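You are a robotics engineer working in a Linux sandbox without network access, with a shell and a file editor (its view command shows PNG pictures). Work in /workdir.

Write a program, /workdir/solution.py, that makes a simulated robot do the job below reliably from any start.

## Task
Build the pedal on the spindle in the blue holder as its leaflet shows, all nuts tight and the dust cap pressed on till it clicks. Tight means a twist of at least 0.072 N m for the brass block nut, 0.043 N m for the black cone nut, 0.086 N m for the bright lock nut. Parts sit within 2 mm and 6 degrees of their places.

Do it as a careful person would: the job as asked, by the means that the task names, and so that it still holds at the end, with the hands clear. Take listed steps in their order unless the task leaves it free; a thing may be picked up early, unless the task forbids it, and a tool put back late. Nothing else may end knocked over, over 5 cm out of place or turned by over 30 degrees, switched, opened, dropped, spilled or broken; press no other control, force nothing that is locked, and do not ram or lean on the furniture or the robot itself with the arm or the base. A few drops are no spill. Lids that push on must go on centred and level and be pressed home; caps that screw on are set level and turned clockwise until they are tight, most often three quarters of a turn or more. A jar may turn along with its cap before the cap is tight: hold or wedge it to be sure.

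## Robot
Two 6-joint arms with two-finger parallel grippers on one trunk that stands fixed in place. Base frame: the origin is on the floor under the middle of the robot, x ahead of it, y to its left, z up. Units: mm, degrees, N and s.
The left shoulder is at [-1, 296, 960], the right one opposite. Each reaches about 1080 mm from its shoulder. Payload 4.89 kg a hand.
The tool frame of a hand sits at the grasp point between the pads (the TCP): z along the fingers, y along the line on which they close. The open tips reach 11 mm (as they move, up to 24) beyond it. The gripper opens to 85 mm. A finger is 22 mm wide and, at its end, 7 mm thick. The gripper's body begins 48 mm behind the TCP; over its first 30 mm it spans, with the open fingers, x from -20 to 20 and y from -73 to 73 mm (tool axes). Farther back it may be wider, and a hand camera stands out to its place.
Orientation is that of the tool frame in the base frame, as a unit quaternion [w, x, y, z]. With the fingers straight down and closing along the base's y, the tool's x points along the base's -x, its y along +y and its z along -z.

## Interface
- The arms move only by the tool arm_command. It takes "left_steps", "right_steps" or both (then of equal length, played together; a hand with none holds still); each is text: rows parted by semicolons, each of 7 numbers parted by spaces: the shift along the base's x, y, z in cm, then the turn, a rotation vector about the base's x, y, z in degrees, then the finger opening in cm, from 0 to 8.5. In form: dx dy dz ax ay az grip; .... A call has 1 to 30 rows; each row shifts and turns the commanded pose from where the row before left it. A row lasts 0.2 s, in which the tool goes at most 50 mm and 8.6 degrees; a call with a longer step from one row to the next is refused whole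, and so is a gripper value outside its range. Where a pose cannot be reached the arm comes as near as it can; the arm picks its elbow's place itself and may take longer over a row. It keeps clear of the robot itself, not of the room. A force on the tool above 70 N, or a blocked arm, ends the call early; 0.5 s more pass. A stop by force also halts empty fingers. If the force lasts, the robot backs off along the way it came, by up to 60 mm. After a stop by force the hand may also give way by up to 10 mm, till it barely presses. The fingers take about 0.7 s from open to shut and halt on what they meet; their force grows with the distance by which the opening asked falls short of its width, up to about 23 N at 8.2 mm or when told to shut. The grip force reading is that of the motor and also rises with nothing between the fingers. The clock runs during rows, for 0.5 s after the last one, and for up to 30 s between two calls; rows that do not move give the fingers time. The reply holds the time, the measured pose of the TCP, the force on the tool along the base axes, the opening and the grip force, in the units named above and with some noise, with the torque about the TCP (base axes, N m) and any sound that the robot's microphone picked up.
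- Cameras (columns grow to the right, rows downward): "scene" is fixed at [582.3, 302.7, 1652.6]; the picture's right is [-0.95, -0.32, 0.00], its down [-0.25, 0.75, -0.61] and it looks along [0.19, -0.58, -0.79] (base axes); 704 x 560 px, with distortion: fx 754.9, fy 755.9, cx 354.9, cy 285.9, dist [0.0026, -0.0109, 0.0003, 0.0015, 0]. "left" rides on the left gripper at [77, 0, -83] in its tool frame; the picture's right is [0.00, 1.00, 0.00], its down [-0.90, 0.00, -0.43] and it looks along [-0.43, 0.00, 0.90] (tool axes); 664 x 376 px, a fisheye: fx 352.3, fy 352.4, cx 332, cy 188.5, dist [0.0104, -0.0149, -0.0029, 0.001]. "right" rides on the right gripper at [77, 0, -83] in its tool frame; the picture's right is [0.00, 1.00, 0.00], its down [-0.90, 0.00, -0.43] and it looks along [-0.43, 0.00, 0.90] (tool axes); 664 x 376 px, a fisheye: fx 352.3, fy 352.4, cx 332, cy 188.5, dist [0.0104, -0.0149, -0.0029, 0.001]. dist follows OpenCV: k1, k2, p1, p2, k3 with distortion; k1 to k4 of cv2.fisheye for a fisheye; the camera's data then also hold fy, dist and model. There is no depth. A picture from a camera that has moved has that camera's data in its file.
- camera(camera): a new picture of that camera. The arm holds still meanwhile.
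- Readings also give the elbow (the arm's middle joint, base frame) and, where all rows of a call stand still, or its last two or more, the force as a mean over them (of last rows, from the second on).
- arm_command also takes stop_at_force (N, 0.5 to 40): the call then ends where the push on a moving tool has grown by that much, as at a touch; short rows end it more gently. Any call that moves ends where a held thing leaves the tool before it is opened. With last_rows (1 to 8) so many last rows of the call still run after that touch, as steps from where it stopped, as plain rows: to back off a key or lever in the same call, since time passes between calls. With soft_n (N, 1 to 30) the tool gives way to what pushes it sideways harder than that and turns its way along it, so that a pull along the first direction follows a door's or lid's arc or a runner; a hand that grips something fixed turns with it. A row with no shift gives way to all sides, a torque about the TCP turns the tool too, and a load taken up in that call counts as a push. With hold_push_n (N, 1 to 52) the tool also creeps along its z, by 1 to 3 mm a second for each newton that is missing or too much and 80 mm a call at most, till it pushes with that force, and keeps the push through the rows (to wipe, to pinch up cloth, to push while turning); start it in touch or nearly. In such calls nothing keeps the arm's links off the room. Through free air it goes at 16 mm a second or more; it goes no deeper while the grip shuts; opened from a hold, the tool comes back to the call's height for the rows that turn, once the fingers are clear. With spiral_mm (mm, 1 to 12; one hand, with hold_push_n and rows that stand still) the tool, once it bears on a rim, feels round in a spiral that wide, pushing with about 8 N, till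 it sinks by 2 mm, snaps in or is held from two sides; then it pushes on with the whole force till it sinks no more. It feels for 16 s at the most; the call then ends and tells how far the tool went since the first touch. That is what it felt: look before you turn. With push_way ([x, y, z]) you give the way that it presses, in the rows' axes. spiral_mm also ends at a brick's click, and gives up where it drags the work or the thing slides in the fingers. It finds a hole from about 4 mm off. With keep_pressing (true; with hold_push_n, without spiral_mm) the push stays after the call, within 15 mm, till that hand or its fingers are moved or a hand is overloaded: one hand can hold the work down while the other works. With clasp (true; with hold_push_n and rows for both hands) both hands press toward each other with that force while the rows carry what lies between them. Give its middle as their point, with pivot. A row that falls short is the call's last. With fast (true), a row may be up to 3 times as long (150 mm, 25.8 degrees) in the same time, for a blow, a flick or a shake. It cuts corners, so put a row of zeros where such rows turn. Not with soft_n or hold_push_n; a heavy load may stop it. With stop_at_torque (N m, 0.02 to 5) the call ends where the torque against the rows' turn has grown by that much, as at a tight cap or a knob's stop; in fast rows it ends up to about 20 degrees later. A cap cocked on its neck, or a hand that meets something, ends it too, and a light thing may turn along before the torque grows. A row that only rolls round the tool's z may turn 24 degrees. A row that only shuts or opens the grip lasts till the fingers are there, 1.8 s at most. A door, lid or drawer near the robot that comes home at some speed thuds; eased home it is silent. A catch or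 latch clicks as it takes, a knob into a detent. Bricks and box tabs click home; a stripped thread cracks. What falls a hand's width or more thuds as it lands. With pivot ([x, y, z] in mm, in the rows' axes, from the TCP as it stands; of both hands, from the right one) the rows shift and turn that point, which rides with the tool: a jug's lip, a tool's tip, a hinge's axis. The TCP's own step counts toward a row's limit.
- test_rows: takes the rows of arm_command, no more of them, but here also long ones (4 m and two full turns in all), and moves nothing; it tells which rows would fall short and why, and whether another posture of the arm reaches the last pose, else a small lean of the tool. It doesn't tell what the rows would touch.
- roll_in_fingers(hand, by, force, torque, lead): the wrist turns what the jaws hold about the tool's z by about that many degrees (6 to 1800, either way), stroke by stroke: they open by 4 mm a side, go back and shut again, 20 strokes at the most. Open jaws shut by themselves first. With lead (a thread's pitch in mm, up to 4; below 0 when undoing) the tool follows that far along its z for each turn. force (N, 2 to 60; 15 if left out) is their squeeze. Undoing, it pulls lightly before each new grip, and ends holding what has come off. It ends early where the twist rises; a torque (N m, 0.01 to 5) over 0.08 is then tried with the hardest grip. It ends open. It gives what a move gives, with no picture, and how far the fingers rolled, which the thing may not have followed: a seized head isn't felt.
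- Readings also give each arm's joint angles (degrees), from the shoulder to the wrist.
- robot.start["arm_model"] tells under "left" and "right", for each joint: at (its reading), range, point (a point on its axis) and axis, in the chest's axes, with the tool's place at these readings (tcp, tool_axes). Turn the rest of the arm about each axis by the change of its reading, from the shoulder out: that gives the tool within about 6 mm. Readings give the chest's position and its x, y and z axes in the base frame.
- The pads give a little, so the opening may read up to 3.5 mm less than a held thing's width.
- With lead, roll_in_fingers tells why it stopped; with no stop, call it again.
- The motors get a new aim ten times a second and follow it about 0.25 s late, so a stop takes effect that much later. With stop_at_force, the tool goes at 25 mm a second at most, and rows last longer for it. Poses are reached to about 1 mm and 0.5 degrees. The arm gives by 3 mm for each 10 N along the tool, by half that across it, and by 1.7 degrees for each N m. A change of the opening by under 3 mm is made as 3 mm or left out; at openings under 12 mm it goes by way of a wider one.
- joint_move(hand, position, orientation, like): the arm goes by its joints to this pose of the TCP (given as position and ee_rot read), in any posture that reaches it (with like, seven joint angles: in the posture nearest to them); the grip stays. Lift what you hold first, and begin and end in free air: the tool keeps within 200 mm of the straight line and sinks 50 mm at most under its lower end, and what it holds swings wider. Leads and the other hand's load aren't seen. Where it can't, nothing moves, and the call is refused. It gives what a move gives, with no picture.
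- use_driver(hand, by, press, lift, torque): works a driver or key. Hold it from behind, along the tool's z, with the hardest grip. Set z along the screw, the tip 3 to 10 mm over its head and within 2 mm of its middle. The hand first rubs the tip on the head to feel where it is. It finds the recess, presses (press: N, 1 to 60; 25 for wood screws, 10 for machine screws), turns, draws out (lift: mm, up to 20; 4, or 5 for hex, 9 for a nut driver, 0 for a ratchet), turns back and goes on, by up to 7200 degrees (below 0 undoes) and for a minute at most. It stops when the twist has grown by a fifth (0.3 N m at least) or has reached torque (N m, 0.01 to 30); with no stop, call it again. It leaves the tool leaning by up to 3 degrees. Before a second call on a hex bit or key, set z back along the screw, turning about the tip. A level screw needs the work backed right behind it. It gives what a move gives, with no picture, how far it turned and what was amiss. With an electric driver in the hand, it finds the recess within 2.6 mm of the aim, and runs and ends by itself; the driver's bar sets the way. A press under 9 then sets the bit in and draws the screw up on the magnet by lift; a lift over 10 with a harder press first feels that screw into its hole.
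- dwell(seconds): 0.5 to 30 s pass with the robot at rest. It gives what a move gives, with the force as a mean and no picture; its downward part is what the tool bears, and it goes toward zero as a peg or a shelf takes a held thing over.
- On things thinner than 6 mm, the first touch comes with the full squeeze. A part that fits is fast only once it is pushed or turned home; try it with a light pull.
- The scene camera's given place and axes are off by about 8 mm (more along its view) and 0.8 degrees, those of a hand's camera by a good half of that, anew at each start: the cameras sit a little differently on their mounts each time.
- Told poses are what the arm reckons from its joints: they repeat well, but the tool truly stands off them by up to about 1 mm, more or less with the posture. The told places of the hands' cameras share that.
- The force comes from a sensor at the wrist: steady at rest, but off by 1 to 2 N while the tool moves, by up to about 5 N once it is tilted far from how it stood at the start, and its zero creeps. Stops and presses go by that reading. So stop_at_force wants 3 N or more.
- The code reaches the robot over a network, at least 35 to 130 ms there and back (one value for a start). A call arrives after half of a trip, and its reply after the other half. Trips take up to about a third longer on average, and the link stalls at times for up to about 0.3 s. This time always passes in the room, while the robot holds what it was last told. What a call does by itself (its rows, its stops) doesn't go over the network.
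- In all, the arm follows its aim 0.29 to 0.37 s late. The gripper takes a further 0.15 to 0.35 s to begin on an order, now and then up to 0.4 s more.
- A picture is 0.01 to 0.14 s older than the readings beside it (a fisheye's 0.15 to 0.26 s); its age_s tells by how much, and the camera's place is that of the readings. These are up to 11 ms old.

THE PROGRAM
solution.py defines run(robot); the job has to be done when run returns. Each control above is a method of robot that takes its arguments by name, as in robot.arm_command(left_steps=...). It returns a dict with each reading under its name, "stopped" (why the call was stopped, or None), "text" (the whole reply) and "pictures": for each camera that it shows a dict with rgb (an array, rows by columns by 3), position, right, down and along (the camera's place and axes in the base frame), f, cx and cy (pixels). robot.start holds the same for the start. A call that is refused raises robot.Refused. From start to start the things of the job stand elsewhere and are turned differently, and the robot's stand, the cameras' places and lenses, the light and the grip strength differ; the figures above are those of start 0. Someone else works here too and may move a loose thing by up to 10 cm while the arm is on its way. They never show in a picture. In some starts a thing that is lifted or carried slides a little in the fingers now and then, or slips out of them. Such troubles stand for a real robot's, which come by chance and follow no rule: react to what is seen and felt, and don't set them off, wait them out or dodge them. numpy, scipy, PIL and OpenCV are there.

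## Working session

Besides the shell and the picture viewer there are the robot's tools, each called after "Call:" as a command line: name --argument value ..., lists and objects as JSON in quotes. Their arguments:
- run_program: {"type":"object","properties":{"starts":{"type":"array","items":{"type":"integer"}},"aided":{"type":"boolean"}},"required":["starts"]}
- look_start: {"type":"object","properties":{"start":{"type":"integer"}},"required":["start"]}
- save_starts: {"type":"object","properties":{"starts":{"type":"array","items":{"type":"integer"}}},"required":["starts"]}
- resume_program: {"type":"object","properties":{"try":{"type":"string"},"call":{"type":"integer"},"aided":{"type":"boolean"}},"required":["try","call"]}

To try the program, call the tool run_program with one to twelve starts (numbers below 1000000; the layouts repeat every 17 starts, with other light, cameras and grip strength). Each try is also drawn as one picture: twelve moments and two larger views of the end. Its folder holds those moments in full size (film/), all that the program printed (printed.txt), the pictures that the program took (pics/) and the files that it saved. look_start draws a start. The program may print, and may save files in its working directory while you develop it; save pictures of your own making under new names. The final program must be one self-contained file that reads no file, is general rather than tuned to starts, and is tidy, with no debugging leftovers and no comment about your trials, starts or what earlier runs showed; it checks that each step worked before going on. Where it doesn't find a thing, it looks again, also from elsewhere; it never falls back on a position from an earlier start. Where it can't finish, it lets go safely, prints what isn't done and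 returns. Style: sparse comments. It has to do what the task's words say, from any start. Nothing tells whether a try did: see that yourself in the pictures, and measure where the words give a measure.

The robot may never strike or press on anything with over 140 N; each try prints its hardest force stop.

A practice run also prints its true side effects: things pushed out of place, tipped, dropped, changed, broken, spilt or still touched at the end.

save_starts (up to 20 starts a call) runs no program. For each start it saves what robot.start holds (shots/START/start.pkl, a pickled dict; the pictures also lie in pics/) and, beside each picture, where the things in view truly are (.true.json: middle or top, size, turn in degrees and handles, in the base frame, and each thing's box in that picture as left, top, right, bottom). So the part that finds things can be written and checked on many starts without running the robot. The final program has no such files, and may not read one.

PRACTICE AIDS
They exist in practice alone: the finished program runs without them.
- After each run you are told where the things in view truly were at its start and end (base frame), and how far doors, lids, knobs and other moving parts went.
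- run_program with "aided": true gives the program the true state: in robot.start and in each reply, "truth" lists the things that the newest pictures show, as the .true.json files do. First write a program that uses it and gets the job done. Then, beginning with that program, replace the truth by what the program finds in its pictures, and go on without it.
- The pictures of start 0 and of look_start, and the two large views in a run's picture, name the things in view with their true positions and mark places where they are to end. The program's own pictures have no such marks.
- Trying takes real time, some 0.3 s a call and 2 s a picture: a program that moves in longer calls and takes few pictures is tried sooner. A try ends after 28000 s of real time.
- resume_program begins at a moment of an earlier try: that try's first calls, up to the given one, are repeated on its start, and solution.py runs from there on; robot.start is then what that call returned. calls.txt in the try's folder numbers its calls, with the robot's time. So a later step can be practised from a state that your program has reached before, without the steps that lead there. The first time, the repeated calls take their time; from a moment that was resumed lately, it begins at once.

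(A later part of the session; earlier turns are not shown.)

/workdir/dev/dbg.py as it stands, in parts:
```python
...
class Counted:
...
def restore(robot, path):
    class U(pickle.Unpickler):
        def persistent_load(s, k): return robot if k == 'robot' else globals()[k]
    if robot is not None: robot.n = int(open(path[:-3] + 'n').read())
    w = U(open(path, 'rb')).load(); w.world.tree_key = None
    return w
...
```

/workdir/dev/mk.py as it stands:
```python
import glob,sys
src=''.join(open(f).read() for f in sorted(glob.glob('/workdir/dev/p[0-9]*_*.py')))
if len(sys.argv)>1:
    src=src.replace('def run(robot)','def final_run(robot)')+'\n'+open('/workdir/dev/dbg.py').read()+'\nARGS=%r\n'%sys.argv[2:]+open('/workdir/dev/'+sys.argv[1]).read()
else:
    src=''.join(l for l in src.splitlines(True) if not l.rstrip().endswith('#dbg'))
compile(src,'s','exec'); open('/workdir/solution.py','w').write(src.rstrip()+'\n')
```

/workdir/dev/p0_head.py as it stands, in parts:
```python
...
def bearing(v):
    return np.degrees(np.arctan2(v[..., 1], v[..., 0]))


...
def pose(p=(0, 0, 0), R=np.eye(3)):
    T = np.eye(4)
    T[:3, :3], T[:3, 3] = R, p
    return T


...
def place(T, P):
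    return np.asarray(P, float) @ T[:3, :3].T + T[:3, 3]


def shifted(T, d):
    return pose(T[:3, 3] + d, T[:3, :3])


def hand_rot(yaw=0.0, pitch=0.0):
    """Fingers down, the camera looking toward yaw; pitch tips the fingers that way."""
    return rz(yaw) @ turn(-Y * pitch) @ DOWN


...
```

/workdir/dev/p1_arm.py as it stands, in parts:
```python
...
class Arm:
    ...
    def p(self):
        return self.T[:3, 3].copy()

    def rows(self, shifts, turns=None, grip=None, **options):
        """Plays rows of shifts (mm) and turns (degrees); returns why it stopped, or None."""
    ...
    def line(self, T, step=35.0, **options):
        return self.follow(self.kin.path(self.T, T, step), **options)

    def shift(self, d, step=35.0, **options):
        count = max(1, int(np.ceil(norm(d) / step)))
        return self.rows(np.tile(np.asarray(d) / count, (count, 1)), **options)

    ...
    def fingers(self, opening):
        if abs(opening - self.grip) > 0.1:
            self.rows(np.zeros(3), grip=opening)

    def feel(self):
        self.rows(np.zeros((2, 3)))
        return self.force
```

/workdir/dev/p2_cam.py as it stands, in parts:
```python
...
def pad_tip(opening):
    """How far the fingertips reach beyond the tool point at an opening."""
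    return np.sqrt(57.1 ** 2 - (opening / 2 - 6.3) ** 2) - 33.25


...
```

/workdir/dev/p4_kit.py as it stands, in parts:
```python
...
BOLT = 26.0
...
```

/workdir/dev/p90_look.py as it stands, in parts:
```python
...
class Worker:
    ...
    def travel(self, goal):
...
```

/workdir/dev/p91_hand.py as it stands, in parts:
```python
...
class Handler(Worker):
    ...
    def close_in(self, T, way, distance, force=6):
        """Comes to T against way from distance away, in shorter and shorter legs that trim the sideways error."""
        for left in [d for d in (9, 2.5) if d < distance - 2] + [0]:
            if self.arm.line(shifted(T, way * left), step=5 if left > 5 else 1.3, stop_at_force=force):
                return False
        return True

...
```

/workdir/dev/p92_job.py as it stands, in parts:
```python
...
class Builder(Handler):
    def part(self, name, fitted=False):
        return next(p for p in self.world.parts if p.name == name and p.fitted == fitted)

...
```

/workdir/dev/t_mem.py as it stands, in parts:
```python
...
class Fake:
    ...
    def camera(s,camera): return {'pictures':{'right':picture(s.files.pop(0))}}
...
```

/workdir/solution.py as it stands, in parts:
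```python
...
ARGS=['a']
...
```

```bash
cd /workdir; for d in runs/043_* runs/045_* runs/037_*; do echo "## $d"; awk '/== block1/,/== plate/' $d/printed.txt | grep "==\|inhand\|rod\|lower\|found\|seat\|Trying" | cut -c1-130; done | head -230
```

```text
## runs/043_start35
== block1
  inhand [ 0.28 -0.11 -0.  ] [-0.8 -0. ] 0.5 [ 3.09 -0.05 -1.98] [2.4 0. ] 0.56
  rod 28 [0.39 0.56] 0.55
  lower 133.4 end 38.6 [-0.09 -0.4 ] [-1.2  3.1  3. ]
   found 2 [0.4  0.69] -3.1
  lower 38.8 end 38.6 [0.61 0.  ] [-1.8  3.1  2.5]
  seat tread block [ 0.24 -0.73  0.24] 1.2 0.54
== block2
  inhand [ 1.16 -0.05 -0.  ] [-0.6 -0. ] 0.43 [ 2.95 -0.1  -3.69] [1.2 0. ] 0.54
  rod 28 [ 0.56 -0.24] 0.45
  inhand [ 0.1   0.01 -0.  ] [-0.2  0. ] 0.59 [-0.14  0.02  0.42] [-0.3  0. ] 0.59
  rod 42 [0.3  1.12] 0.42
  inhand [-0.05 -0.   -0.  ] [0. 0.] 0.59 [-0.18 -0.    0.24] [-0. -0.] 0.58
  rod 56 [-1.13  0.43] 0.56
  lower 36.9 end 38.6 [1.  0.5] [-0.1  0.7  0. ]
  seat tread block [ 0.24 -0.89  0.28] -0.3 0.56
== plate
## runs/043_start36
== block1
  inhand [ 0.3   0.31 -0.  ] [ 0.8 -0. ] 0.53 [ 1.61  0.31 -2.5 ] [ 1.7 -0. ] 0.58
Trying again: the arm was stopped on its way
  inhand [0.49 0.41 0.  ] [0.8 0. ] 0.55 [ 1.57  0.38 -1.42] [2. 0.] 0.56
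  rod 28 [-1.12  0.13] 0.7
  lower 38.9 end 38.6 [ 1.09 -0.22] [0.6 0.4 0.8]
  seat tread block [0.71 0.76 0.3 ] 0.2 0.53
== block2
  inhand [ 0.12  0.34 -0.  ] [ 0.2 -0. ] 0.61 [ 0.99  0.36 -0.67] [ 1. -0.] 0.66
  rod 28 [-0.2   0.98] 0.6
  lower 38.8 end 38.6 [ 0.6 -0.2] [0.4 0.6 0.3]
  seat tread block [ 0.26 -0.55  0.13] -1.1 0.56
== plate
## runs/043_start38
== block1
  inhand [ 0.91  0.21 -0.  ] [-0.  0.] 0.47 [ 2.93 -0.   -6.52] [-1.1  0. ] 0.59
  rod 28 [ 0.64 -0.03] 0.78
  lower 126.7 end 38.6 [0.29 0.61] [0.2 0.2 0.8]
Trying again: the tread block did not go down its rod
  inhand [ 0.13  0.14 -0.  ] [-0.2  0. ] 0.6 [ 0.15  0.14 -0.07] [-0.2  0. ] 0.6
  rod 28 [ 0.19 -0.44] 0.67
  lower 126.5 end 38.6 [0.5  0.63] [ 0.9  0.4 -0.3]
   found 9 [0.49 1.52] -3.7
  lower 36.6 end 38.6 [0.21 0.81] [ 0.5  0.3 -1.2]
  seat tread block [-0.31 -0.6   0.46] -1.6 0.5
== block2
  inhand [ 0.79  0.26 -0.  ] [-0.1  0. ] 0.45 [ 2.56  0.09 -2.67] [ 1.1 -0. ] 0.52
  rod 28 [-0.88  0.2 ] 0.64
  lower 38.6 end 38.6 [-0.26 -0.37] [ 0.8  0.  -0.7]
  seat tread block [-0.59 -0.25 -0.28] -0.3 0.54
== plate
## runs/043_start39
== block1
  inhand [1.72 0.5  0.  ] [1.6 0. ] 0.59 [ 2.07  0.46 -5.05] [-1.2 -0. ] 0.59
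  rod 28 [-0.14 -1.  ] 0.42
  inhand [-0.8   0.04  0.  ] [-1.4 -0. ] 0.6 [ 0.62 -0.05 -5.19] [-2.8 -0. ] 0.62
  rod 42 [-0.97  0.15] 0.55
  lower 38.3 end 38.6 [-0.72 -0.23] [-0.7 -0.8 -0.1]
  seat tread block [-0.58 -0.03  0.15] -0.7 0.52
== block2
  inhand [ 0.67  0.37 -0.  ] [ 0.1 -0. ] 0.55 [ 2.27  0.29 -2.54] [ 1.1 -0. ] 0.61
  rod 28 [ 0.02 -0.25] 0.64
  lower 38.8 end 38.6 [-0.41 -0.18] [ 0.  -0.9  0.6]
  seat tread block [-0.09 -0.5   0.48] 0.4 0.51
== plate
## runs/043_start42
== block1
  inhand [ 0.49  0.23 -0.  ] [-0.1  0. ] 0.45 [ 2.27  0.15 -2.68] [ 1.1 -0. ] 0.54
  rod 28 [-0.43 -0.24] 0.46
  lower 38.9 end 38.6 [ 0.02 -0.12] [-0.4 -0.3  1.6]
  seat tread block [1.09 0.53 0.05] -1.1 0.47
== block2
  inhand [0.65 0.37 0.  ] [-0.1 -0. ] 0.49 [ 2.32  0.36 -6.36] [-1.3 -0. ] 0.58
  rod 28 [-0.12  0.02] 0.65
  lower 38.5 end 38.6 [ 0.07 -0.14] [0.1 0.4 1.8]
  seat tread block [-0.67 -0.35  0.27] -0.6 0.53
== plate
## runs/043_start47
== block1
  inhand [0.04 0.14 0.  ] [-0.5 -0. ] 0.46 [ 2.43 -0.03 -3.36] [1.1 0. ] 0.55
  rod 28 [ 0.84 -0.71] 0.54
  lower 38.6 end 38.6 [-0.36  0.08] [0.5 1.2 0.9]
  seat tread block [-0.22 -0.65 -0.52] 1.4 0.48
== block2
  inhand [ 0.77  0.18 -0.  ] [-0.2  0. ] 0.45 [ 2.79  0.09 -2.96] [ 1.3 -0. ] 0.53
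  rod 28 [ 1.13 -0.4 ] 0.54
  lower 132.3 end 38.6 [ 0.15 -0.05] [ 0.3 -0.1 -0.8]
   found 0 [0. 0.] -3.7
  lower 38.6 end 38.6 [-0.05  0.25] [0.  0.7 0. ]
  seat tread block [-0.19  0.49 -0.9 ] 0.2 0.5
== plate
## runs/043_start48
== block1
  inhand [ 1.    0.23 -0.  ] [-0.1  0. ] 0.48 [ 3.17  0.34 -7.3 ] [-1.1  0. ] 0.57
  rod 28 [ 0.23 -0.79] 0.71
  lower 133.5 end 38.6 [0.35 0.05] [0.  0.4 1.5]
   found 2 [0.4  0.69] -3.7
  lower 38.9 end 38.6 [-0.45  0.16] [-0.2  0.4  1.2]
  seat tread block [-0.36 -0.52  0.66] 1.8 0.48
== block2
  inhand [ 2.25  0.11 -0.  ] [ 1.7 -0. ] 0.49 [ 3.22  0.13 -3.6 ] [ 1.2 -0. ] 0.51
  rod 28 [ 0.72 -0.5 ] 0.46
  inhand [ 0.16 -0.    0.  ] [ 0. -0.] 0.48 [ 1.11  0.03 -3.48] [-0.7  0. ] 0.55
  rod 42 [0.61 0.35] 0.49
  lower 39.1 end 38.6 [-0.39  0.22] [0.3 0.6 1.2]
  seat tread block [-0.05 -0.22 -0.07] -0.9 0.5
== plate
## runs/043_start49
== block1
  inhand [ 1.09  0.39 -0.  ] [ 1.6 -0. ] 0.47 [ 1.7   0.39 -2.67] [ 0.9 -0. ] 0.56
  rod 28 [0.47 0.32] 0.42
  inhand [0.45 0.06 0.  ] [0.9 0. ] 0.47 [ 0.72  0.04 -2.68] [-0.7 -0. ] 0.57
  rod 42 [ 0.38 -1.49] 0.36
  inhand [ 0.8  -0.06  0.  ] [ 1.3 -0. ] 0.48 [ 0.56 -0.04 -3.01] [-1.4  0. ] 0.56
  rod 56 [0.81 0.12] 0.44
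  lower 133.4 end 38.6 [-0.04 -0.35] [-0.2  0.3  0.5]
   found 3 [-0.4   0.69] -3.5
  lower 114.8 end 38.6 [ 0.06 -0.14] [-0.6  0.1 -0.7]
   found 2 [0.4  0.69] -2.7
  lower 41.3 end 38.6 [0.15 0.48] [-1.   0.4  0.8]
   found 1 [0.8 0. ] -2.3
  lower 39.0 end 38.6 [0.06 0.17] [-0.1 -2.   1.5]
  seat tread block [0.7  1.45 0.16] -0.6 0.48
== block2
  inhand [1.14 0.64 0.  ] [-0.1 -0. ] 0.5 [ 2.88  0.67 -6.58] [-1.4 -0. ] 0.6
  rod 28 [-0.23  0.66] 0.72
  lower 132.7 end 38.6 [0.31 0.32] [-0.3  0.6 -0.1]
   found 2 [0.4  0.69] -3.4
  lower 38.8 end 38.6 [ 0.31 -0.28] [-0.1  0.5  0.5]
  seat tread block [ 0.81 -0.53  0.1 ] 3.0 0.46
== plate
## runs/043_start50
## runs/043_start51
== block1
  inhand [1.33 0.1  0.  ] [0.3 0. ] 0.54 [ 2.57  0.04 -2.24] [1.1 0. ] 0.59
  rod 28 [-0.5   0.17] 0.7
  lower 39.0 end 38.6 [-0.42  0.13] [-0.4  0.2  0.6]
  seat tread block [ 0.19  0.1  -0.17] -0.3 0.51
== block2
  inhand [ 0.17 -0.3   0.  ] [-0.2  0. ] 0.47 [ 0.29 -0.46  0.64] [-0.4  0. ] 0.45
  inhand [2.   0.36 0.  ] [0.7 0. ] 0.62 [ 2.5   0.35 -0.92] [1. 0.] 0.63
  rod 28 [ 0.34 -0.2 ] 0.82
  lower 130.7 end 38.6 [-0.09  0.2 ] [-0.4 -0.3 -0.5]
   found 2 [0.4  0.69] -3.3
  lower 37.6 end 38.6 [ 0.81 -0.29] [-0.8  0.   1.6]
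  seat tread block [ 0.9  -0.34 -0.23] 0.4 0.55
== plate
## runs/045_start47
== block1
Trying again: the tread block has left the fingers
  inhand [-0.01  0.46 -0.  ] [-0.6  0. ] 0.43 [ 2.89  0.15 -4.03] [ 1. -0.] 0.55
  rod 28 [ 0.08 -0.96] 0.56
  lower 131.4 end 38.6 [0.24 0.52] [-0.4  0.2  0.7]
   found 20 [0.53 2.34] -3.6
  lower 36.8 end 38.6 [0.01 0.18] [0.4 0.9 1. ]
  seat tread block [0.65 0.05 0.36] 2.1 0.46
== block2
  inhand [0.71 0.35 0.  ] [-0.4 -0. ] 0.42 [ 2.96  0.16 -3.27] [1. 0.] 0.52
  rod 28 [-0.03 -0.25] 0.51
  lower 133.6 end 38.6 [1.08 0.05] [ 0.6  0.2 -0.2]
   found 0 [0. 0.] -3.6
  lower 38.7 end 38.6 [0.68 0.05] [ 0.1  1.1 -0.3]
  seat tread block [ 0.44  0.62 -0.96] 1.0 0.49
== plate
## runs/045_start48
== block1
  inhand [ 0.91 -0.09  0.  ] [-0.4  0. ] 0.53 [ 3.   -0.01 -3.55] [ 0.9 -0. ] 0.57
  rod 28 [ 0.76 -0.25] 0.63
  lower 133.3 end 38.6 [0.76 0.27] [-0.2  0.6  1.3]
   found 3 [-0.4   0.69] -3.6
  lower 38.7 end 38.6 [ 0.46 -0.02] [-0.6  0.4  3.3]
  seat tread block [ 0.18 -0.93  0.09] 0.9 0.49
== block2
  inhand [2.03 0.09 0.  ] [1. 0.] 0.45 [ 3.04  0.2  -3.  ] [0.9 0. ] 0.49
  rod 28 [-0.58 -1.16] 0.55
  lower 39.1 end 38.6 [-0.33  0.56] [ 0.1  1.4 -0.3]
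  seat tread block [-0.41  0.26  0.34] -1.8 0.51
== plate
## runs/045_start49
== block1
  inhand [2.17 0.8  0.  ] [1.2 0. ] 0.48 [ 2.52  0.87 -4.72] [-1.4 -0. ] 0.53
  rod 28 [0.25 0.86] 0.63
  lower 39.0 end 38.6 [-0.51 -0.59] [-0.3  0.5  0.5]
  seat tread block [-0.54 -0.41  0.25] -0.2 0.53
== block2
  inhand [1.27 0.56 0.  ] [-0.6 -0. ] 0.52 [ 3.12  0.5  -3.  ] [0.5 0. ] 0.59
  rod 28 [-0.86 -0.04] 0.66
  lower 38.6 end 38.6 [0.54 0.55] [ 0.  -0.2  0.7]
  seat tread block [ 0.94 -0.27  0.75] 0.0 0.53
== plate
## runs/045_start50
== block1
  inhand [ 0.6   0.39 -0.  ] [ 0.1 -0. ] 0.57 [ 1.58  0.42 -1.47] [ 0.8 -0. ] 0.59
  rod 28 [0.62 0.19] 0.78
  lower 39.0 end 38.6 [ 0.37 -0.34] [-0.4  1.   0.8]
  seat tread block [-0.12  0.07  0.47] -0.6 0.46
== block2
  inhand [ 0.29  0.17 -0.  ] [-0.1  0. ] 0.55 [ 1.8   0.17 -1.97] [ 1.5 -0. ] 0.59
  rod 28 [0.49 0.03] 0.8
  lower 38.6 end 38.6 [ 0.41 -0.29] [-0.3  1.3  1.2]
  seat tread block [ 0.35 -0.36  0.21] -0.0 0.51
== plate
## runs/037_start23
== block1
  inhand [0.3  0.85 0.  ] [0. 0.] 0.56 [ 1.93  0.88 -3.08] [1.2 0. ] 0.62
  rod 28 [ 1.54 -0.42] 0.65
  lower 39.5 end 38.6 [-0.18 -0.  ] [-1.1  0.   0.5]
  seat tread block [-0.15  0.06  0.  ] -0.8 0.53
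== block2
  inhand [0.7  0.93 0.  ] [1.3 0. ] 0.55 [ 1.13  0.97 -1.81] [1.1 0. ] 0.56
  rod 28 [-0.33 -0.69] 0.7
  lower 39.0 end 38.6 [-0.41  0.43] [-1.  -0.1  0.2]
  seat tread block [0.09 0.8  0.25] -0.4 0.54
== plate
## runs/037_start24
== block1
  inhand [ 0.14  0.49 -0.  ] [-0.  0.] 0.52 [ 1.87  0.58 -3.07] [ 1.2 -0. ] 0.6
  rod 28 [0.26 0.11] 0.69
  lower 39.3 end 38.6 [ 0.28 -0.13] [-0.1 -0.4  0.5]
  seat tread block [0.56 0.07 0.03] -1.1 0.53
== block2
  inhand [-0.12  0.09  0.  ] [-0. -0.] 0.44 [ 1.5   0.39 -2.55] [1.1 0. ] 0.51
  rod 28 [-1.07  0.34] 0.56
  lower 39.0 end 38.6 [ 0.52 -0.08] [ 0.5 -0.6  0.7]
  seat tread block [0.11 0.15 0.46] -1.1 0.49
== plate
## runs/037_start26
== block1
  inhand [0.8  0.39 0.  ] [0.2 0. ] 0.61 [ 2.06  0.39 -2.29] [1.1 0. ] 0.62
  rod 28 [ 0.1  -0.17] 0.66
  lower 38.5 end 38.6 [0.73 0.14] [0.4 0.4 0.3]
```

```bash
cd /workdir; for d in runs/049_* runs/05[0-9]_*; do echo "## $d"; tail -1 $d/calls.txt; cut -c1-520 $d/printed.txt | head -8; done; ls runs/045_start*/ck_*.pkl | head -40
```

```text
## runs/049_start55
307 535.5 s camera
  touch True 738.5 1.5 [1.1 0.  1.3]
  missing tread block [([592.0, -114.0, 781.0], 0.56), ([871.0, -63.0, 790.0], 0.57), ([831.0, -324.0, 774.0], 0.22), ([958.0, -270.0, 791.0], 0.23), ([877.0, -52.0, 792.0], 0.3)]
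  missing dust cap [([843.0, -331.0, 752.0], 0.67), ([775.0, -319.0, 755.0], 0.22), ([843.0, -331.0, 752.0], 0.67), ([995.0, -17.0, 757.0], 0.31)]
  missing frame [([746.0, -191.0, 752.0], 0.55), ([746.0, -191.0, 752.0], 0.55), ([966.0, -460.0, 766.0], 0.28), ([812.0, -40.0, 784.0], 0.28)]
CK survey call 77 91.5
CK prep call 77 91.5
== seal
  choose dust seal 312 (0.8, 22, 'pitch', -35, 'on pad', array([-7.5, -0. , -2.4]), 84, 32, array([0., 0., 1.]))
## runs/049_start59
437 751.8 s camera
  touch True 739.0 1.3 [-0.6  0.3  0.5]
  missing tread block [([838.0, -317.0, 781.0], 0.58), ([936.0, -104.0, 753.0], 0.6), ([904.0, -109.0, 755.0], 0.29), ([385.0, -666.0, 767.0], 0.18), ([764.0, -272.0, 777.0], 0.23)]
  missing dust cap [([770.0, -274.0, 761.0], 0.69), ([723.0, -365.0, 762.0], 0.28), ([722.0, -312.0, 754.0], 0.3), ([931.0, -72.0, 761.0], 0.21)]
  missing frame [([679.0, -301.0, 763.0], 0.58), ([908.0, -553.0, 766.0], 0.3), ([693.0, -311.0, 763.0], 0.33), ([900.0, -248.0, 767.0], 0.33)]
CK survey call 77 89.2
  choose tread block 3000 (3.7, 21.6, 'pitch', 125, 'on pad', array([ 19.1,   0. , -18.8]), 9, 31.6, array([0., 0., 1.]))
  inspect tread block [934.1  -96.59 757.64] [-1.78  7.06  4.24] tilt 85.3 [0.06] 0.06
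  missing tread block [([940.0, -159.0, 753.0], 0.54), ([909.0, -165.0, 772.0], 0.23), ([963.0, -155.0, 754.0], 0.31), ([889.0, -173.0, 775.0], 0.21)]
## runs/049_start63
300 494.2 s camera
  touch True 738.5 0.7 [ 0.2 -0.6  0.1]
  missing tread block [([564.0, -411.0, 780.0], 0.54), ([619.0, -288.0, 780.0], 0.49), ([550.0, -292.0, 772.0], 0.19), ([926.0, -451.0, 794.0], 0.23), ([945.0, -63.0, 772.0], 0.22)]
  missing dust cap [([848.0, -355.0, 746.0], 0.25), ([536.0, -291.0, 752.0], 0.68), ([726.0, -364.0, 759.0], 0.28), ([928.0, -292.0, 757.0], 0.24)]
  missing frame [([837.0, -342.0, 788.0], 0.49), ([916.0, -556.0, 765.0], 0.31), ([910.0, -261.0, 766.0], 0.37), ([771.0, -83.0, 779.0], 0.27)]
CK survey call 77 89.1
CK prep call 77 89.1
== seal
  choose dust seal 312 (0.8, 22, 'pitch', -35, 'on pad', array([-7.5, -0. , -2.4]), 83, 32, array([0., 0., 1.]))
## runs/050_start63
258 466.3 s camera
{'right_position': [725.6, -338.4, 856.3], 'right_ee_rot': [0.002, 0.718, -0.697, 0.002], 'right_wrist_force': [0.3, 0.7, -1.1], 'right_moment': [0.05, 0.06, 0.0], 'right_gripper_width': 23.9, 'right_grasp_force': 24.1, 'right_joint angles': [-4.4, 33.0, 0.0, 90.9, 123.9, 90.3, -96.1], 'right_elbow': [291.1, -431.1, 1317.0], "right joints allow a turn about the tool's z of": [270.0, -80.0]}
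now [725.7, -338.4, 856.8] 23.9 [-0.2, 2.21, -1.44] [0.18, 0.09, -0.01]
    [('seal', 725.0, -365.0, 772.0, -77.0, 0, 770.0), ('cup', 725.0, -365.0, 779.0, -77.0, 0, 774.0), ('frame', 725.0, -366.0, 826.0, -91.0, 0, 776.0), ('barrel', 725.0, -366.0, 820.0, -90.0, 0, 779.0), ('block', 726.0, -340.0, 829.0, 92.0, 0, 788.0)]
## runs/051_start55
271 485.7 s camera
{'right_position': [773.9, -289.5, 851.6], 'right_ee_rot': [0.004, 0.726, -0.688, 0.009], 'right_wrist_force': [0.6, -0.6, 0.8], 'right_moment': [0.1, 0.11, 0.04], 'right_gripper_width': 24.0, 'right_grasp_force': 32.2, 'right_joint angles': [0.1, 39.7, 0.0, 79.9, 120.1, 91.1, -93.0], 'right_elbow': [332.2, -412.1, 1287.0], "right joints allow a turn about the tool's z of": [260.0, -80.0]}
now [773.9, -289.4, 851.6] 24.0 [0.61, -0.65, 0.56] [0.14, 0.05, 0.04]
    [('seal', 775.0, -315.0, 772.0, -77.0, 0, 770.0), ('cage', 775.0, -315.0, 776.0, -53.0, 0, 774.0), ('cup', 775.0, -315.0, 779.0, -77.0, 0, 774.0), ('frame', 776.0, -317.0, 828.0, -87.0, 1, 777.0), ('barrel', 775.0, -316.0, 820.0, -90.0, 0, 780.0), ('block', 775.0, -290.0, 823.0, 93.0, 1, 782.0)]
runs/045_start47/ck_plate.pkl
runs/045_start47/ck_washer.pkl
runs/045_start48/ck_plate.pkl
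runs/045_start48/ck_washer.pkl
runs/045_start49/ck_plate.pkl
runs/045_start49/ck_washer.pkl
runs/045_start50/ck_plate.pkl
runs/045_start50/ck_washer.pkl
```

```bash
cd /workdir; for d in runs/0[2-4][0-9]_*; do [ -f $d/printed.txt ] && awk '/== block1/,/== plate/' $d/printed.txt | grep "lower\|found" | awk -v d=$d '$1=="lower" && $2<125 && $2>40.2 {print d, $0; getline; print "      ", $0}' ; done | cut -c1-150 | head -70
```

```text
runs/027_start19   lower 66.3 end 38.6 [ 0.4  -0.17] [-1.7  0.2 -1.8]
          found 0 [0. 0.] -3.9
runs/028_start22   lower 103.1 end 38.6 [-0.05 -0.59] [-0.2 -0.3 -0.4]
          found 0 [0. 0.] -2.8
runs/037_start29   lower 42.1 end 38.6 [0.58 0.44] [ 0.1 -0.9  0.6]
         lower 110.9 end 38.6 [ 0.67 -0.28] [-0.3 -1.  -0.8]
runs/037_start29   lower 107.1 end 38.6 [ 0.17 -0.08] [-0.5 -1.1  0.1]
          found 1 [0.8 0. ] -3.8
runs/037_start29   lower 102.9 end 38.6 [-0.39  0.41] [ 0.4 -0.9 -1. ]
          found 2 [0.4  0.69] -3.4
runs/037_start29   lower 41.8 end 38.6 [0.07 0.53] [ 0.1 -0.9  0.4]
         lower 39.1 end 38.6 [ 0.71 -0.37] [ 0.3 -1.6  0.6]
runs/043_start49   lower 114.8 end 38.6 [ 0.06 -0.14] [-0.6  0.1 -0.7]
          found 2 [0.4  0.69] -2.7
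runs/043_start49   lower 41.3 end 38.6 [0.15 0.48] [-1.   0.4  0.8]
          found 1 [0.8 0. ] -2.3
```

```bash
cd /workdir; grep CK runs/049_*/printed.txt; ls runs/049_*/ck_*.pkl; cat dev/p90_look.py
```

```text
runs/049_start55/printed.txt:CK survey call 77 91.5
runs/049_start55/printed.txt:CK prep call 77 91.5
runs/049_start55/printed.txt:CK seal call 107 168.5
runs/049_start55/printed.txt:CK cage call 135 221.6
runs/049_start55/printed.txt:CK cup call 172 288.6
runs/049_start55/printed.txt:CK frame call 211 369.9
runs/049_start55/printed.txt:CK barrel call 239 418.3
runs/049_start55/printed.txt:CK block1 call 273 476.3
runs/049_start55/printed.txt:CK block2 call 307 535.4
runs/049_start59/printed.txt:CK survey call 77 89.2
runs/049_start59/printed.txt:CK prep call 190 280.3
runs/049_start59/printed.txt:CK seal call 218 335.1
runs/049_start59/printed.txt:CK cage call 246 390.4
runs/049_start59/printed.txt:CK cup call 274 444.4
runs/049_start59/printed.txt:CK frame call 340 589.3
runs/049_start59/printed.txt:CK barrel call 368 635.5
runs/049_start59/printed.txt:CK block1 call 403 692.9
runs/049_start59/printed.txt:CK block2 call 437 751.8
runs/049_start63/printed.txt:CK survey call 77 89.1
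runs/049_start63/printed.txt:CK prep call 77 89.1
runs/049_start63/printed.txt:CK seal call 107 163.1
runs/049_start63/printed.txt:CK cage call 135 216.7
runs/049_start63/printed.txt:CK cup call 163 271.8
runs/049_start63/printed.txt:CK frame call 198 329.0
runs/049_start63/printed.txt:CK barrel call 226 377.8
runs/049_start63/printed.txt:CK block1 call 263 435.8
runs/049_start63/printed.txt:CK block2 call 300 494.2
runs/049_start55/ck_barrel.pkl
runs/049_start55/ck_block1.pkl
runs/049_start55/ck_block2.pkl
runs/049_start55/ck_cage.pkl
runs/049_start55/ck_cup.pkl
runs/049_start55/ck_frame.pkl
runs/049_start55/ck_prep.pkl
runs/049_start55/ck_seal.pkl
runs/049_start55/ck_survey.pkl
runs/049_start59/ck_barrel.pkl
runs/049_start59/ck_block1.pkl
runs/049_start59/ck_block2.pkl
runs/049_start59/ck_cage.pkl
runs/049_start59/ck_cup.pkl
runs/049_start59/ck_frame.pkl
runs/049_start59/ck_prep.pkl
runs/049_start59/ck_seal.pkl
runs/049_start59/ck_survey.pkl
runs/049_start63/ck_barrel.pkl
runs/049_start63/ck_block1.pkl
runs/049_start63/ck_block2.pkl
runs/049_start63/ck_cage.pkl
runs/049_start63/ck_cup.pkl
runs/049_start63/ck_frame.pkl
runs/049_start63/ck_prep.pkl
runs/049_start63/ck_seal.pkl
runs/049_start63/ck_survey.pkl
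# ---------------------------------------------------------------- moving and looking

OVERVIEWS = [[(450, -250, 0, 10), (600, -330, 0, 5), (620, -170, -40, 5)],
             [(400, -100, 0, 10), (520, -380, 20, 10), (680, -250, 0, 15)]]
SURVEY = [(-290, 220, 0, -10), (-290, 60, 0, -10), (-290, -90, 0, -10), (-150, -90, 0, -10), (-150, 60, 0, -10),
          (-150, 220, 0, -10), (-30, 200, 0, 5), (-20, 60, 0, 0), (-20, -90, 0, 0), (70, -90, 0, 5), (70, 60, 0, 10),
          (70, 200, 0, 20), (20, 130, 90, 0), (-140, 130, 90, 0), (-140, 60, -90, 0), (40, 60, -90, 0),
          (20, -100, -90, 5), (-140, -100, -90, 5)]


class Worker:
    """The right arm with its camera, in the world that it has seen."""

    def __init__(self, robot):
        self.robot, self.arm = robot, Arm(robot, 'right')
        self.world = World(self.arm.kin)
        self.told_mount = self.mount = inv(self.arm.T) @ View(robot.start['pictures']['right'], 85).told
        self.cast = np.zeros(3, np.float32)
        self.held = self.hold = self.grasp = None
        self.first_pictures = []

    def look(self):
        self.arm.rows(np.zeros(3))
        return self.view_of(self.robot.camera(camera='right')['pictures']['right'], self.arm.width)

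    def view_of(self, picture, opening):
        return View(picture, opening, self.cast).mount(self.told_mount, self.mount)

    def look_from(self, T):
        if self.arm.line(T):
            raise Failed('the arm was stopped while looking round')
        return self.look()

    def survey_views(self, variant=0):
        """Pictures of the whole bench; each variant takes them from other places."""
        site, views = self.world.site, []
        self.arm.fingers(85)
        for ahead, left, yaw, pitch in SURVEY:
            T = site @ pose([ahead - 35 * variant, left + 25 * variant, 220], hand_rot(yaw + (-40, 0, 40)[(variant + 1) % 3], pitch))
            T[0, 3] = max(T[0, 3], 400)
            if self.world.table is None:
                views.append(self.look_from(T))
            elif self.route(T):
                self.travel(T)
                views.append(self.look())
        return views

    def survey(self):
        """Finds the holder, calibrates the camera and maps the bench."""
        world, views = self.world, []
        Arm(self.robot, 'left').line(pose([430, 330, 1150], DOWN))
        for places in OVERVIEWS:
            views += [self.look_from(pose([x, y, 1120], hand_rot(yaw, pitch))) for x, y, yaw, pitch in places]
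            table = find_table_height(views)
            self.cast = self.cast + colour_cast(views, table)
            for view in views:
                view.cast = self.cast
            guesses = find_holder(views, table)
            if guesses:
                break
        for guess in guesses:
            world.site = guess @ pose(R=rz(-90))
            near = self.survey_views() + [self.look_from(world.site @ pose([0, 0, 185], hand_rot(yaw))) for yaw in (-90, 0, 90)]
            views += near
            self.mount = calibrate(views, self.told_mount)
            for view in views:
                view.mount(self.told_mount, self.mount)
            holder, score = fit(HOLDER, guess, nearest_views(views, guess[:3, 3], 8), upright_freedom(8, 8, 4), 4, rounds=3)
            if score > 0.4:
                break
        else:
            raise Failed('the blue holder was not found')
        holder = self.feel_height(holder)
        for view in views:
            view.mount(self.told_mount, self.mount)
        world.holder, world.site, world.table = holder, holder @ pose(R=rz(-90)), holder[2, 3]
        world.fixed.append((HOLDER, holder))
        for side in (-1, 1):
            edge = find_wall(views, world.site, side)
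            if edge is not None:
                inward = -side * world.site[:3, 1]
                world.walls.append((inward, inward @ world.site[:3, 3] - edge))
        world.leaflets = find_leaflets(views, world.site)
        boards = find_boards(views, world.site) or find_boards(views + self.survey_views(1), world.site)
        if not boards:
            raise Failed('the boards with the parts were not found')
        for stands, parts, T in boards:
            world.boards.append(T)
            world.fixed += [(BOARD, T), (stands, T)]
            world.parts += [Part(name, shape, T @ at) for name, shape, at in parts]
        world.parts += [Part('frame', FRAME, None), Part('tread block', BLOCK, None), Part('tread block', BLOCK, None),
                        Part('dust cap', CAP, None)]
        self.find_missing(near)
        if any(part.T is None for part in world.parts):
            self.find_missing(near + self.survey_views(1))
        self.first_pictures = [view.picture for view in views[:3] + near]

    def revisit(self):
        """The survey's pictures taken anew, with what has changed in them apart from the parts whose places are known."""
        world, views = self.world, []
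        stands = [(stands, T) for (stands, _), T in zip(BOARDS, world.boards)]
        known = np.vstack([place(T, shape.skin) for shape, T in stands + [(p.shape, p.T) for p in world.parts if p.T is not None]])
        self.arm.fingers(85)
        for picture in self.first_pictures:
            old = self.view_of(picture, 85)
            if self.route(old.tool):
                self.travel(old.tool)
                views.append(self.look().compare(old, world.table + 8, known))
        return views

    def feel_height(self, holder):
        """Touches the spindle's tip, and corrects the heights of the holder and the camera by that."""
        arm = self.arm
        arm.fingers(0)
        tip = holder @ pose([0, 0, SPINDLE_TOP + pad_tip(0)], hand_rot(0))
        arm.line(shifted(tip, 8 * Z), step=8)
        touched = arm.line(shifted(tip, -5 * Z), step=0.8, stop_at_force=3)
        error = arm.p[2] - tip[2, 3]
        print('  touch', bool(touched), round(holder[2, 3], 1), round(error, 1), arm.force)  #dbg
        arm.shift(40 * Z, step=14)
        if not touched or abs(error) > 3:
            return holder
        self.mount = pose(-error * Z) @ self.mount
        return shifted(holder, error * Z)

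    def find_missing(self, views, least=0.41):
        """Searches the views for the frame, blocks or cap whose place isn't known."""
        world, compared = self.world, np.ndim(views[0].changed) > 0
        low, high = world.site[:3, 3] + [-390, -310, 0], world.site[:3, 3] + ([360, 440, 106] if compared else [260, 330, 106])
        behind = np.vstack([world.leaflets + d * world.site[:3, 0] for d in range(0, 120, 4)])
        for shape, cue, surround, guess in ((BLOCK, grey_cue, 21, block_guesses), (CAP, grey_cue, 21, cap_guesses),
                                            (FRAME, thin_cue, 9, frame_guesses)):
            missing = [part for part in world.parts if part.T is None and part.shape is shape and part is not self.held]
            if not missing:
                continue
            volume = Volume(views, cue, surround, low, high)
            if not compared:
                volume.erase(behind[behind[:, 2] < high[2]], 2)
            for known, T in world.solids():
                if known in (BLOCK, CAP):
                    volume.erase(place(T, known.skin), 3)
            volume.erase(world.points())
            fits = [best_fit(shape, guesses, views, 3, 4) for guesses in guess(volume, len(missing) + 3)]
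            print('  missing', missing[0].name, [(place(T, shape.middle).round().tolist(), round(score, 2)) for T, score in fits])  #dbg
            found = distinct([T for T, score in sorted(fits, key=lambda f: -f[1]) if score > least], shape.middle, 15, len(missing))
            for part, T in zip(missing, found):
                part.T, part.doubtful = T @ end_for_end(shape) if shape is BLOCK and T[2, 2] < 0 else T, True

    def load(self):
        return None if self.held is None else (self.held.shape, self.hold)

    def route(self, goal):
        """A clear way to goal: straight if it is short or high, else up, across and down, or by way of the free front."""
        world, start, opening = self.world, self.arm.T, max(self.arm.grip, self.arm.width)
        P, load = world.points([self.held]), self.load()
        need = min(7.0, *[world.clearance(T, opening, P, load) - 0.7 for T in (start, goal)])
        if world.clearance(goal, opening, P, load) < 0.7 or world.room(goal) < 0:
            return None
        lifted = lambda T, z: shifted(T, Z * max(z - T[2, 3], 0))
        routes = [[start, goal]] * int(norm((goal - start)[:2, 3]) < 130)
        for z in world.table + np.array([135, 175, 210, 250, 290]):
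            routes.append([start, lifted(start, z), lifted(goal, z), goal])
        for z in world.table + np.array([130, 190, 240, 290]):
            for yaw in (0, 90, -90):
                front = world.site @ pose([-130, 60, max(z - world.table, 190)], hand_rot(yaw))
                for inward in (0, 50):
                    ends = [shifted(lifted(T, z), -inward * world.site[:3, 0]) for T in (start, goal)]
                    routes.append([start, ends[0], front, ends[1], goal])
        for stops in routes:
            fine = np.concatenate([world.kin.path(a, b, 8, 3) for a, b in zip(stops, stops[1:])])
            inner = np.minimum(norm(fine[:, :3, 3] - start[:3, 3]), norm(fine[:, :3, 3] - goal[:3, 3])) > 25
            if (world.room(fine).min() > min(0, world.room(start) - 1) and world.clearance(fine, opening, P, load, need) >= need
                    and world.clearance(fine[inner], opening, P, load, need) >= min(need + 3, 7)):
                return stops
        return None

    def travel(self, goal):
        stops = self.route(goal)
        if stops is None:
            raise Failed('there is no clear way for the arm')
        legs = [self.world.kin.path(a, b, 25) for a, b in zip(stops, stops[1:])]
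        legs = [np.concatenate([leg[1:], leg[-1:]]) for leg in legs if not np.allclose(leg[0], leg[-1], atol=0.02)]
        if legs and self.arm.follow(np.concatenate([self.arm.T[None]] + legs)[:-1]):
            raise Failed('the arm was stopped on its way')
        if norm(self.arm.p - goal[:3, 3]) > 5:
            raise Failed('the arm fell short of its goal')

    def viewpoints(self, point, first):
        """Clear tool poses from which the camera sees a point, with the way that each looks."""
        world = self.world
        P = world.points([self.held])
        P = P[norm(P - point) < 400]
        for steep, reach in ((55, 150), (40, 175), (70, 200), (40, 220), (55, 240), (25, 240)):
            for yaw in sorted(range(-180, 180, 30), key=lambda yaw: abs(wrap(yaw - first)) + abs(yaw) / 2):
                T = pose(R=hand_rot(yaw, 72 - steep))
                T[:3, 3] = point - reach * (rz(yaw) @ turn(Y * steep) @ X) - T[:3, :3] @ self.mount[:3, 3]
                if world.room(T) > 5 and world.clearance(T, 60, P) >= 10:
                    yield yaw, T

    def views_of(self, point, count, first=None, part=None):
        """Pictures of a point from different sides, where no other thing than part hides it."""
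        self.arm.fingers(60)
        views, taken = [], []
        others = [(shape, inv(T)) for shape, T in self.world.solids([part])
                  if part and not part.fitted and shape.size[2] > 30 and shape.distance(place(inv(T), point)) > 1]
        for yaw, T in self.viewpoints(point, bearing(-self.arm.T[:3, 0]) if first is None else first):
            eye = place(T, self.mount[:3, 3])
            if (all(abs(wrap(yaw - other)) >= 60 for other in taken)
                    and not any(shape.hides(place(back, [point]), place(back, eye))[0] for shape, back in others) and self.route(T)):
                self.travel(T)
                views.append(self.look())
                taken.append(yaw)
                if len(views) == count:
                    break
        if not views:
            raise Failed('there is no place to look from')
        return views

    def measure(self, part, views):
        """The pose near its last one that suits a loose part best in close views, and how well."""
        world, shape = self.world, part.shape
        others = [(s, T) for s, T in world.solids([part]) if s.size[2] > 30 and norm(T[:3, 3] - part.middle) < 150]
        starts = [part.T] + [part.T @ end_for_end(shape)] * (shape in (CAP, LOWER_CUP, UPPER_CUP))
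        fits = [fit(shape, T, views, any_freedom(shape, T, 2.5, 3), fineness(shape), others=others) for T in starts]
        if max(shape.size) < 30 and max(score for _, score in fits) < 0.6:
            starts = [pose(part.middle, R) @ pose(-shape.middle) for R in resting_turns(shape) + tipped_turns(shape)]
            fits.append(best_fit(shape, starts, views, 3, 7, others))
        T, score = max(fits, key=lambda found: found[1])
        if shape in REVERSIBLE and T[2, 2] < 0:
            T = T @ end_for_end(shape)
        if shape in ROUND and abs(T[2, 2]) < 0.97:
            T = T @ pose(R=rz(bearing(T[2, :2])))
        if T[2, 2] > 0.97:
            bases = [world.support(T[:3, 3])] + [part.T[2, 3]] * int(part.T[2, 2] > 0.99999)
            base = min(bases, key=lambda z: abs(z - T[2, 3]))
            level = pose([*place(T, shape.middle)[:2], base], swing(T[:3, 2], Z) @ T[:3, :3])
            level, level_score = fit(shape, level, views, upright_freedom(1, 0, 2 * (shape not in ROUND)), fineness(shape), others=others)
            if level_score > score - 0.05:
                T, score = level, level_score
        print('  inspect', part.name, place(T, shape.middle), place(T, shape.middle) - part.middle, 'tilt', angle_between(T[:3, 2], Z).round(1), [round(f[1], 2) for f in fits], round(score, 2))  #dbg
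        for view in views: show('inspect', view, [(shape, T)])  #dbg
        return T, score

    def inspect(self, part, least=0.36):
        """Measures a loose part's pose from close by; tells whether it is there."""
        count = 2 if part.shape in (BLOCK, BARREL) or part.shape in TALL and part.T[2, 2] > 0.99 else 3
        T, score = self.measure(part, self.views_of(part.middle, count, part=part))
        if score > least:
            part.T, part.doubtful = T, False
        return score > least

    def locate(self, part):
        """Makes sure where a loose part is: from close by where it was last, else by searching the bench."""
        world, last = self.world, part.T
        if last is not None and self.inspect(part, 0.36 if part.shape in TALL else 0.42):
            return
        for attempt in range(3):
            part.T = None
            views = self.revisit() if attempt < 2 or part.shape not in (FRAME, BLOCK, CAP) else self.survey_views(1) + self.survey_views(2)
            for other in world.parts:
                if other.T is not None and not other.fitted and other.shape in (FRAME, BLOCK, CAP):
                    if best_fit(other.shape, [other.T], views, 1.5, 2)[1] < 0.3:
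                        other.T = None
            self.find_missing(views, 0.41 - 0.04 * attempt)
            if part.shape in (FRAME, BLOCK, CAP):
                guesses = [] if part.T is None else [part.T]
            else:
                found = [(match, *best_fit(part.shape, poses, views, 2, 3)) for match, poses in dropped_guesses(part.shape, views, world, 5)]
                print('  dropped', [(round(match, 2), place(T, part.shape.middle).round().tolist(), round(score, 2)) for match, T, score in found])  #dbg
                guesses = [T for match, T, score in sorted(found, key=lambda f: -f[0] - f[2]) if match + score > 0.55 - 0.12 * attempt][:3]
            for part.T in guesses + [last] * (last is not None):
                if self.inspect(part, 0.34 - 0.03 * attempt):
                    return
        part.T = None
        raise Lost('the %s was not found' % part.name)
```

```bash
cd /workdir/dev; cat > x10.py <<'EOF'
def tr(w,label):
    w.robot.camera(camera='scene'); w.arm.feel(); out=w.robot.last
    print(label,'z',round(w.arm.p[2]-w.world.table,1),w.arm.width,w.arm.force,w.arm.moment,[(t['name'].split()[-1],*t['centre'],t['yaw'],t['tilt'],t['foot_top_z'][0]) for t in out['truth'] if t['name'].split()[-1] in ('frame',) ])
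def run(robot):
    robot=Counted(robot,limit=400)
    w=restore(robot,glob.glob('/workdir/runs/%s*/ck_barrel.pkl'%ARGS[0])[0]); w.__class__=Builder
    arm=w.arm; F=w.part('frame',True).T; yaw=bearing(w.world.site[:,0])
    over=lambda h,o: pose(place(F,[BOLT,0,h+pad_tip(o)]),hand_rot(yaw))
    arm.fingers(0); w.travel(over(125,0)); tr(w,'start')
    arm.line(over(103,0),step=6); arm.line(over(95,0),step=1,stop_at_force=3); tr(w,'touch')
    for f in (6,12,20,30,45):
        arm.rows(np.zeros((8,3)),hold_push_n=f); z=arm.p[2]; print('  press',f,round(z-w.world.table,1),arm.force)
        arm.line(over(103,0),step=4); tr(w,'after %d'%f)
        arm.line(over(97,0),step=1,stop_at_force=3)
    arm.line(over(125,0),step=8); arm.fingers(14)
    G=pose(place(F,[BOLT,0,88+pad_tip(5)]),hand_rot(yaw+90))
    w.travel(shifted(G,35*Z)); w.close_in(G,Z,35); arm.fingers(0); tr(w,'grip')
    for d in (F[:3,0],F[:3,1]):
        for s in (1,2,3,4,-1,-2,-3,-4,0):
            arm.line(shifted(G,s*d),step=1); arm.feel(); print('  side',s,(arm.p-G[:3,3]),arm.force)
        tr(w,'sides')
    for k in range(1,12):
        arm.line(shifted(G,k*0.7*Z),step=1); arm.feel(); print('  pull',k,(arm.p-G[:3,3]),arm.force)
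        if k%3==0: tr(w,'pull')
    arm.line(shifted(G,-1*Z),step=1,stop_at_force=4); tr(w,'back')
    for k in range(1,8):
        arm.line(shifted(G,k*0.7*Z),step=1); arm.feel(); print('  pull',k,(arm.p-G[:3,3]),arm.force)
    arm.line(shifted(G,-1*Z),step=1,stop_at_force=4); arm.fingers(14); arm.shift(40*Z,step=8); tr(w,'end')
EOF
python mk.py x10.py 049_start63
```

```text
(no output)
```

Call:
resume_program --try "049_start63" --call 226 --aided true

```text
start 63: the program ran to its end; ended at 525 s after 132 calls; force stops 0; side effects: none; picture: runs/053_start63/film.png
truly, at the start (base frame, mm): dust seal middle [592.0, -637.0, 759.0], turned -82.0 degrees; ball cage middle [583.0, -572.0, 759.0], turned -82.0 degrees; ball cage middle [698.0, -490.0, 759.0], turned -82.0 degrees; pedal cup middle [655.0, -628.0, 762.0], turned -82.0 degrees; pedal cup middle [645.0, -563.0, 758.0], turned -82.0 degrees; pedal cage frame middle [837.0, -344.0, 790.0], turned -62.0 degrees; chrome barrel middle [696.0, -246.0, 792.0], turned -91.0 degrees; tread block middle [564.0, -412.0, 781.0], turned 18.0 degrees; tread block middle [619.0, -289.0, 781.0], turned -169.0 degrees; outer end plate middle [769.0, -151.0, 759.0], turned -91.0 degrees; spindle washer middle [716.0, -619.0, 758.0], turned -82.0 degrees; brass block nut middle [644.0, -118.0, 761.0], turned -91.0 degrees; brass block nut middle [643.0, -178.0, 761.0], turned -91.0 degrees; black cone nut middle [707.0, -555.0, 761.0], turned -82.0 degrees; bright lock nut middle [779.0, -600.0, 760.0], turned -82.0 degrees; black dust cap middle [536.0, -293.0, 752.0], turned 78.0 degrees
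truly, at the end (base frame, mm): dust seal middle [725.0, -364.0, 772.0], turned -92.0 degrees; ball cage middle [698.0, -490.0, 759.0], turned -82.0 degrees; pedal cup middle [725.0, -364.0, 779.0], turned -92.0 degrees; pedal cup middle [645.0, -563.0, 758.0], turned -82.0 degrees; pedal cage frame middle [725.0, -364.0, 823.0], turned -90.0 degrees; chrome barrel middle [725.0, -364.0, 820.0], turned -92.0 degrees; tread block middle [564.0, -412.0, 781.0], turned 18.0 degrees; tread block middle [619.0, -289.0, 781.0], turned -169.0 degrees; outer end plate middle [769.0, -151.0, 759.0], turned -91.0 degrees; spindle washer middle [716.0, -619.0, 758.0], turned -82.0 degrees; brass block nut middle [644.0, -118.0, 761.0], turned -91.0 degrees; brass block nut middle [643.0, -178.0, 761.0], turned -91.0 degrees; black cone nut middle [707.0, -555.0, 761.0], turned -82.0 degrees; bright lock nut middle [779.0, -600.0, 760.0], turned -82.0 degrees; black dust cap middle [536.0, -293.0, 752.0], turned 78.0 degrees; block board middle [743.0, -186.0, 754.0], turned -91.0 degrees
', 725.0, -365.0, 824.0, -91.0, 1, 773.0)]
  side 1 [-0.67  0.9  -0.02] [0.2  0.08 0.48]
  side 2 [ 0.03  2.3  -0.12] [-0.69 -0.42  0.47]
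  side 3 [ 0.03  2.3  -0.12] [-0.36 -0.13  0.27]
  side 4 [0.03 4.9  0.08] [ 0.1  -0.73  0.2 ]
  side -1 [ 0.03 -1.3   0.48] [-0.19  0.97  0.61]
  side -2 [-0.37 -1.8   0.58] [0.52 1.64 3.29]
  side -3 [ 0.03 -2.7   0.78] [-0.11  0.51  3.2 ]
  side -4 [ 0.33 -3.3   1.18] [-0.41  1.73  4.96]
  side 0 [ 0.43 -0.4  -0.22] [0.37 1.42 6.08]
sides z 145.1 5.3 [0.37 1.41 6.02] [0.03 0.02 0.01] [('frame', 725.0, -366.0, 823.0, -90.0, 0, 773.0)]
  side 1 [-1.07 -0.6   0.08] [1.17 1.7  4.65]
  side 2 [-1.97 -0.1  -0.02] [1.35 1.04 4.19]
  side 3 [-2.47 -0.   -0.22] [1.45 1.48 4.41]
  side 4 [-4.07  0.2  -0.22] [1.5  1.37 4.22]
  side -1 [-0.77 -0.2  -0.32] [-0.57  1.24  5.39]
  side -2 [2.53 0.1  0.08] [-1.3   0.88  3.91]
  side -3 [ 2.53  0.1  -0.02] [-1.25  0.84  3.74]
  side -4 [ 3.83  0.4  -0.52] [-1.24  1.21  4.09]
  side 0 [ 0.63 -0.1  -0.62] [0.58 1.22 2.76]
sides z 144.7 5.3 [0.54 1.18 2.78] [0.04 0.   0.  ] [('frame', 725.0, -366.0, 823.0, -90.0, 0, 773.0)]
  pull 1 [-0.27 -0.3  -0.52] [0.55 0.7  0.75]
  pull 2 [-0.47  0.5   1.78] [-0.06  0.34 -0.32]
  pull 3 [ 0.43 -0.    1.48] [ 0.11 -0.33  0.35]
pull z 146.8 5.3 [ 0.19 -0.3   0.39] [0.04 0.03 0.01] [('frame', 725.0, -365.0, 825.0, -90.0, 1, 774.0)]
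  pull 4 [0.53 0.2  3.28] [ 0.17  0.27 -0.48]
  pull 5 [-0.17 -0.4   3.18] [ 0.1   0.23 -0.55]
  pull 6 [-0.37 -0.3   4.68] [ 0.2   0.05 -0.68]
pull z 150.0 5.3 [ 0.28  0.03 -0.63] [0.02 0.05 0.  ] [('frame', 724.0, -366.0, 828.0, -90.0, 1, 778.0)]
  pull 7 [0.63 0.1  4.48] [ 0.09  0.14 -0.45]
  pull 8 [-0.57 -0.    5.58] [ 0.   -0.13 -0.49]
  pull 9 [0.33 0.3  6.58] [ 0.11  0.12 -0.63]
pull z 151.9 5.3 [ 0.1   0.14 -0.65] [0.04 0.   0.  ] [('frame', 725.0, -365.0, 830.0, -90.0, 1, 779.0)]
  pull 10 [-0.27 -0.1   7.18] [ 0.33  0.16 -0.43]
  pull 11 [ 0.53 -0.    6.88] [ 0.   -0.24 -0.52]
back z 148.9 5.3 [-0.13  0.18  0.18] [ 0.06 -0.02  0.  ] [('frame', 724.0, -365.0, 827.0, -90.0, 0, 777.0)]
  pull 1 [0.73 0.4  3.38] [-1.35  1.02  6.68]
  pull 2 [-0.17  0.5   3.18] [-1.3   2.77 10.26]
  pull 3 [0.13 0.3  2.18] [-1.33  2.83 10.77]
  pull 4 [0.13 0.3  2.18] [-1.29  2.79 10.59]
  pull 5 [-0.47 -0.3   2.18] [-0.65  2.09  6.79]
  pull 6 [ 0.13 -1.2   2.38] [-0.28  0.26  2.76]
  pull 7 [0.53 0.2  3.58] [ 0.53  0.09 -0.96]
end z 184.5 14.1 [-0.23  0.14  0.21] [-0.02 -0.02 -0.01] [('frame', 725.0, -364.0, 823.0, -90.0, 0, 773.0)]
```

```bash
cd /workdir; head -16 runs/053_start63/printed.txt | cut -c1-200
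```

```text
start z 182.6 0.0 [ 0.2   0.12 -0.17] [0.04 0.02 0.01] [('frame', 726.0, -365.0, 823.0, -90.0, 0, 773.0)]
touch z 157.3 0.0 [ 0.4  -0.5   0.45] [0.05 0.03 0.02] [('frame', 726.0, -365.0, 823.0, -90.0, 0, 773.0)]
  press 6 157.0 [-0.09  0.86  5.79]
after 6 z 157.2 0.0 [0.06 0.   0.12] [ 0.04 -0.04  0.01] [('frame', 725.0, -365.0, 823.0, -91.0, 0, 773.0)]
  press 12 156.6 [-0.67  2.33 11.32]
after 12 z 156.9 0.0 [0.81 1.31 5.14] [0.03 0.03 0.02] [('frame', 726.0, -365.0, 823.0, -90.0, 0, 773.0)]
  press 20 156.4 [ 0.33  3.14 17.59]
after 20 z 156.8 0.0 [-1.27  2.76 12.68] [ 0.05 -0.11  0.  ] [('frame', 726.0, -365.0, 823.0, -91.0, 0, 773.0)]
  press 30 156.2 [-1.14  5.04 25.56]
after 30 z 156.6 0.0 [ 0.37  4.03 22.51] [ 0.09 -0.01  0.  ] [('frame', 726.0, -365.0, 823.0, -91.0, 0, 773.0)]
  press 45 155.3 [-1.05  7.81 35.3 ]
after 45 z 156.3 0.0 [ 1.02  8.13 35.58] [ 0.16 -0.06  0.03] [('frame', 725.0, -365.0, 823.0, -92.0, 0, 773.0)]
grip z 145.3 5.3 [-0.03 -0.01 -0.01] [ 0.03 -0.04  0.02] [('frame', 725.0, -365.0, 824.0, -91.0, 1, 773.0)]
  side 1 [-0.67  0.9  -0.02] [0.2  0.08 0.48]
  side 2 [ 0.03  2.3  -0.12] [-0.69 -0.42  0.47]
  side 3 [ 0.03  2.3  -0.12] [-0.36 -0.13  0.27]
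```

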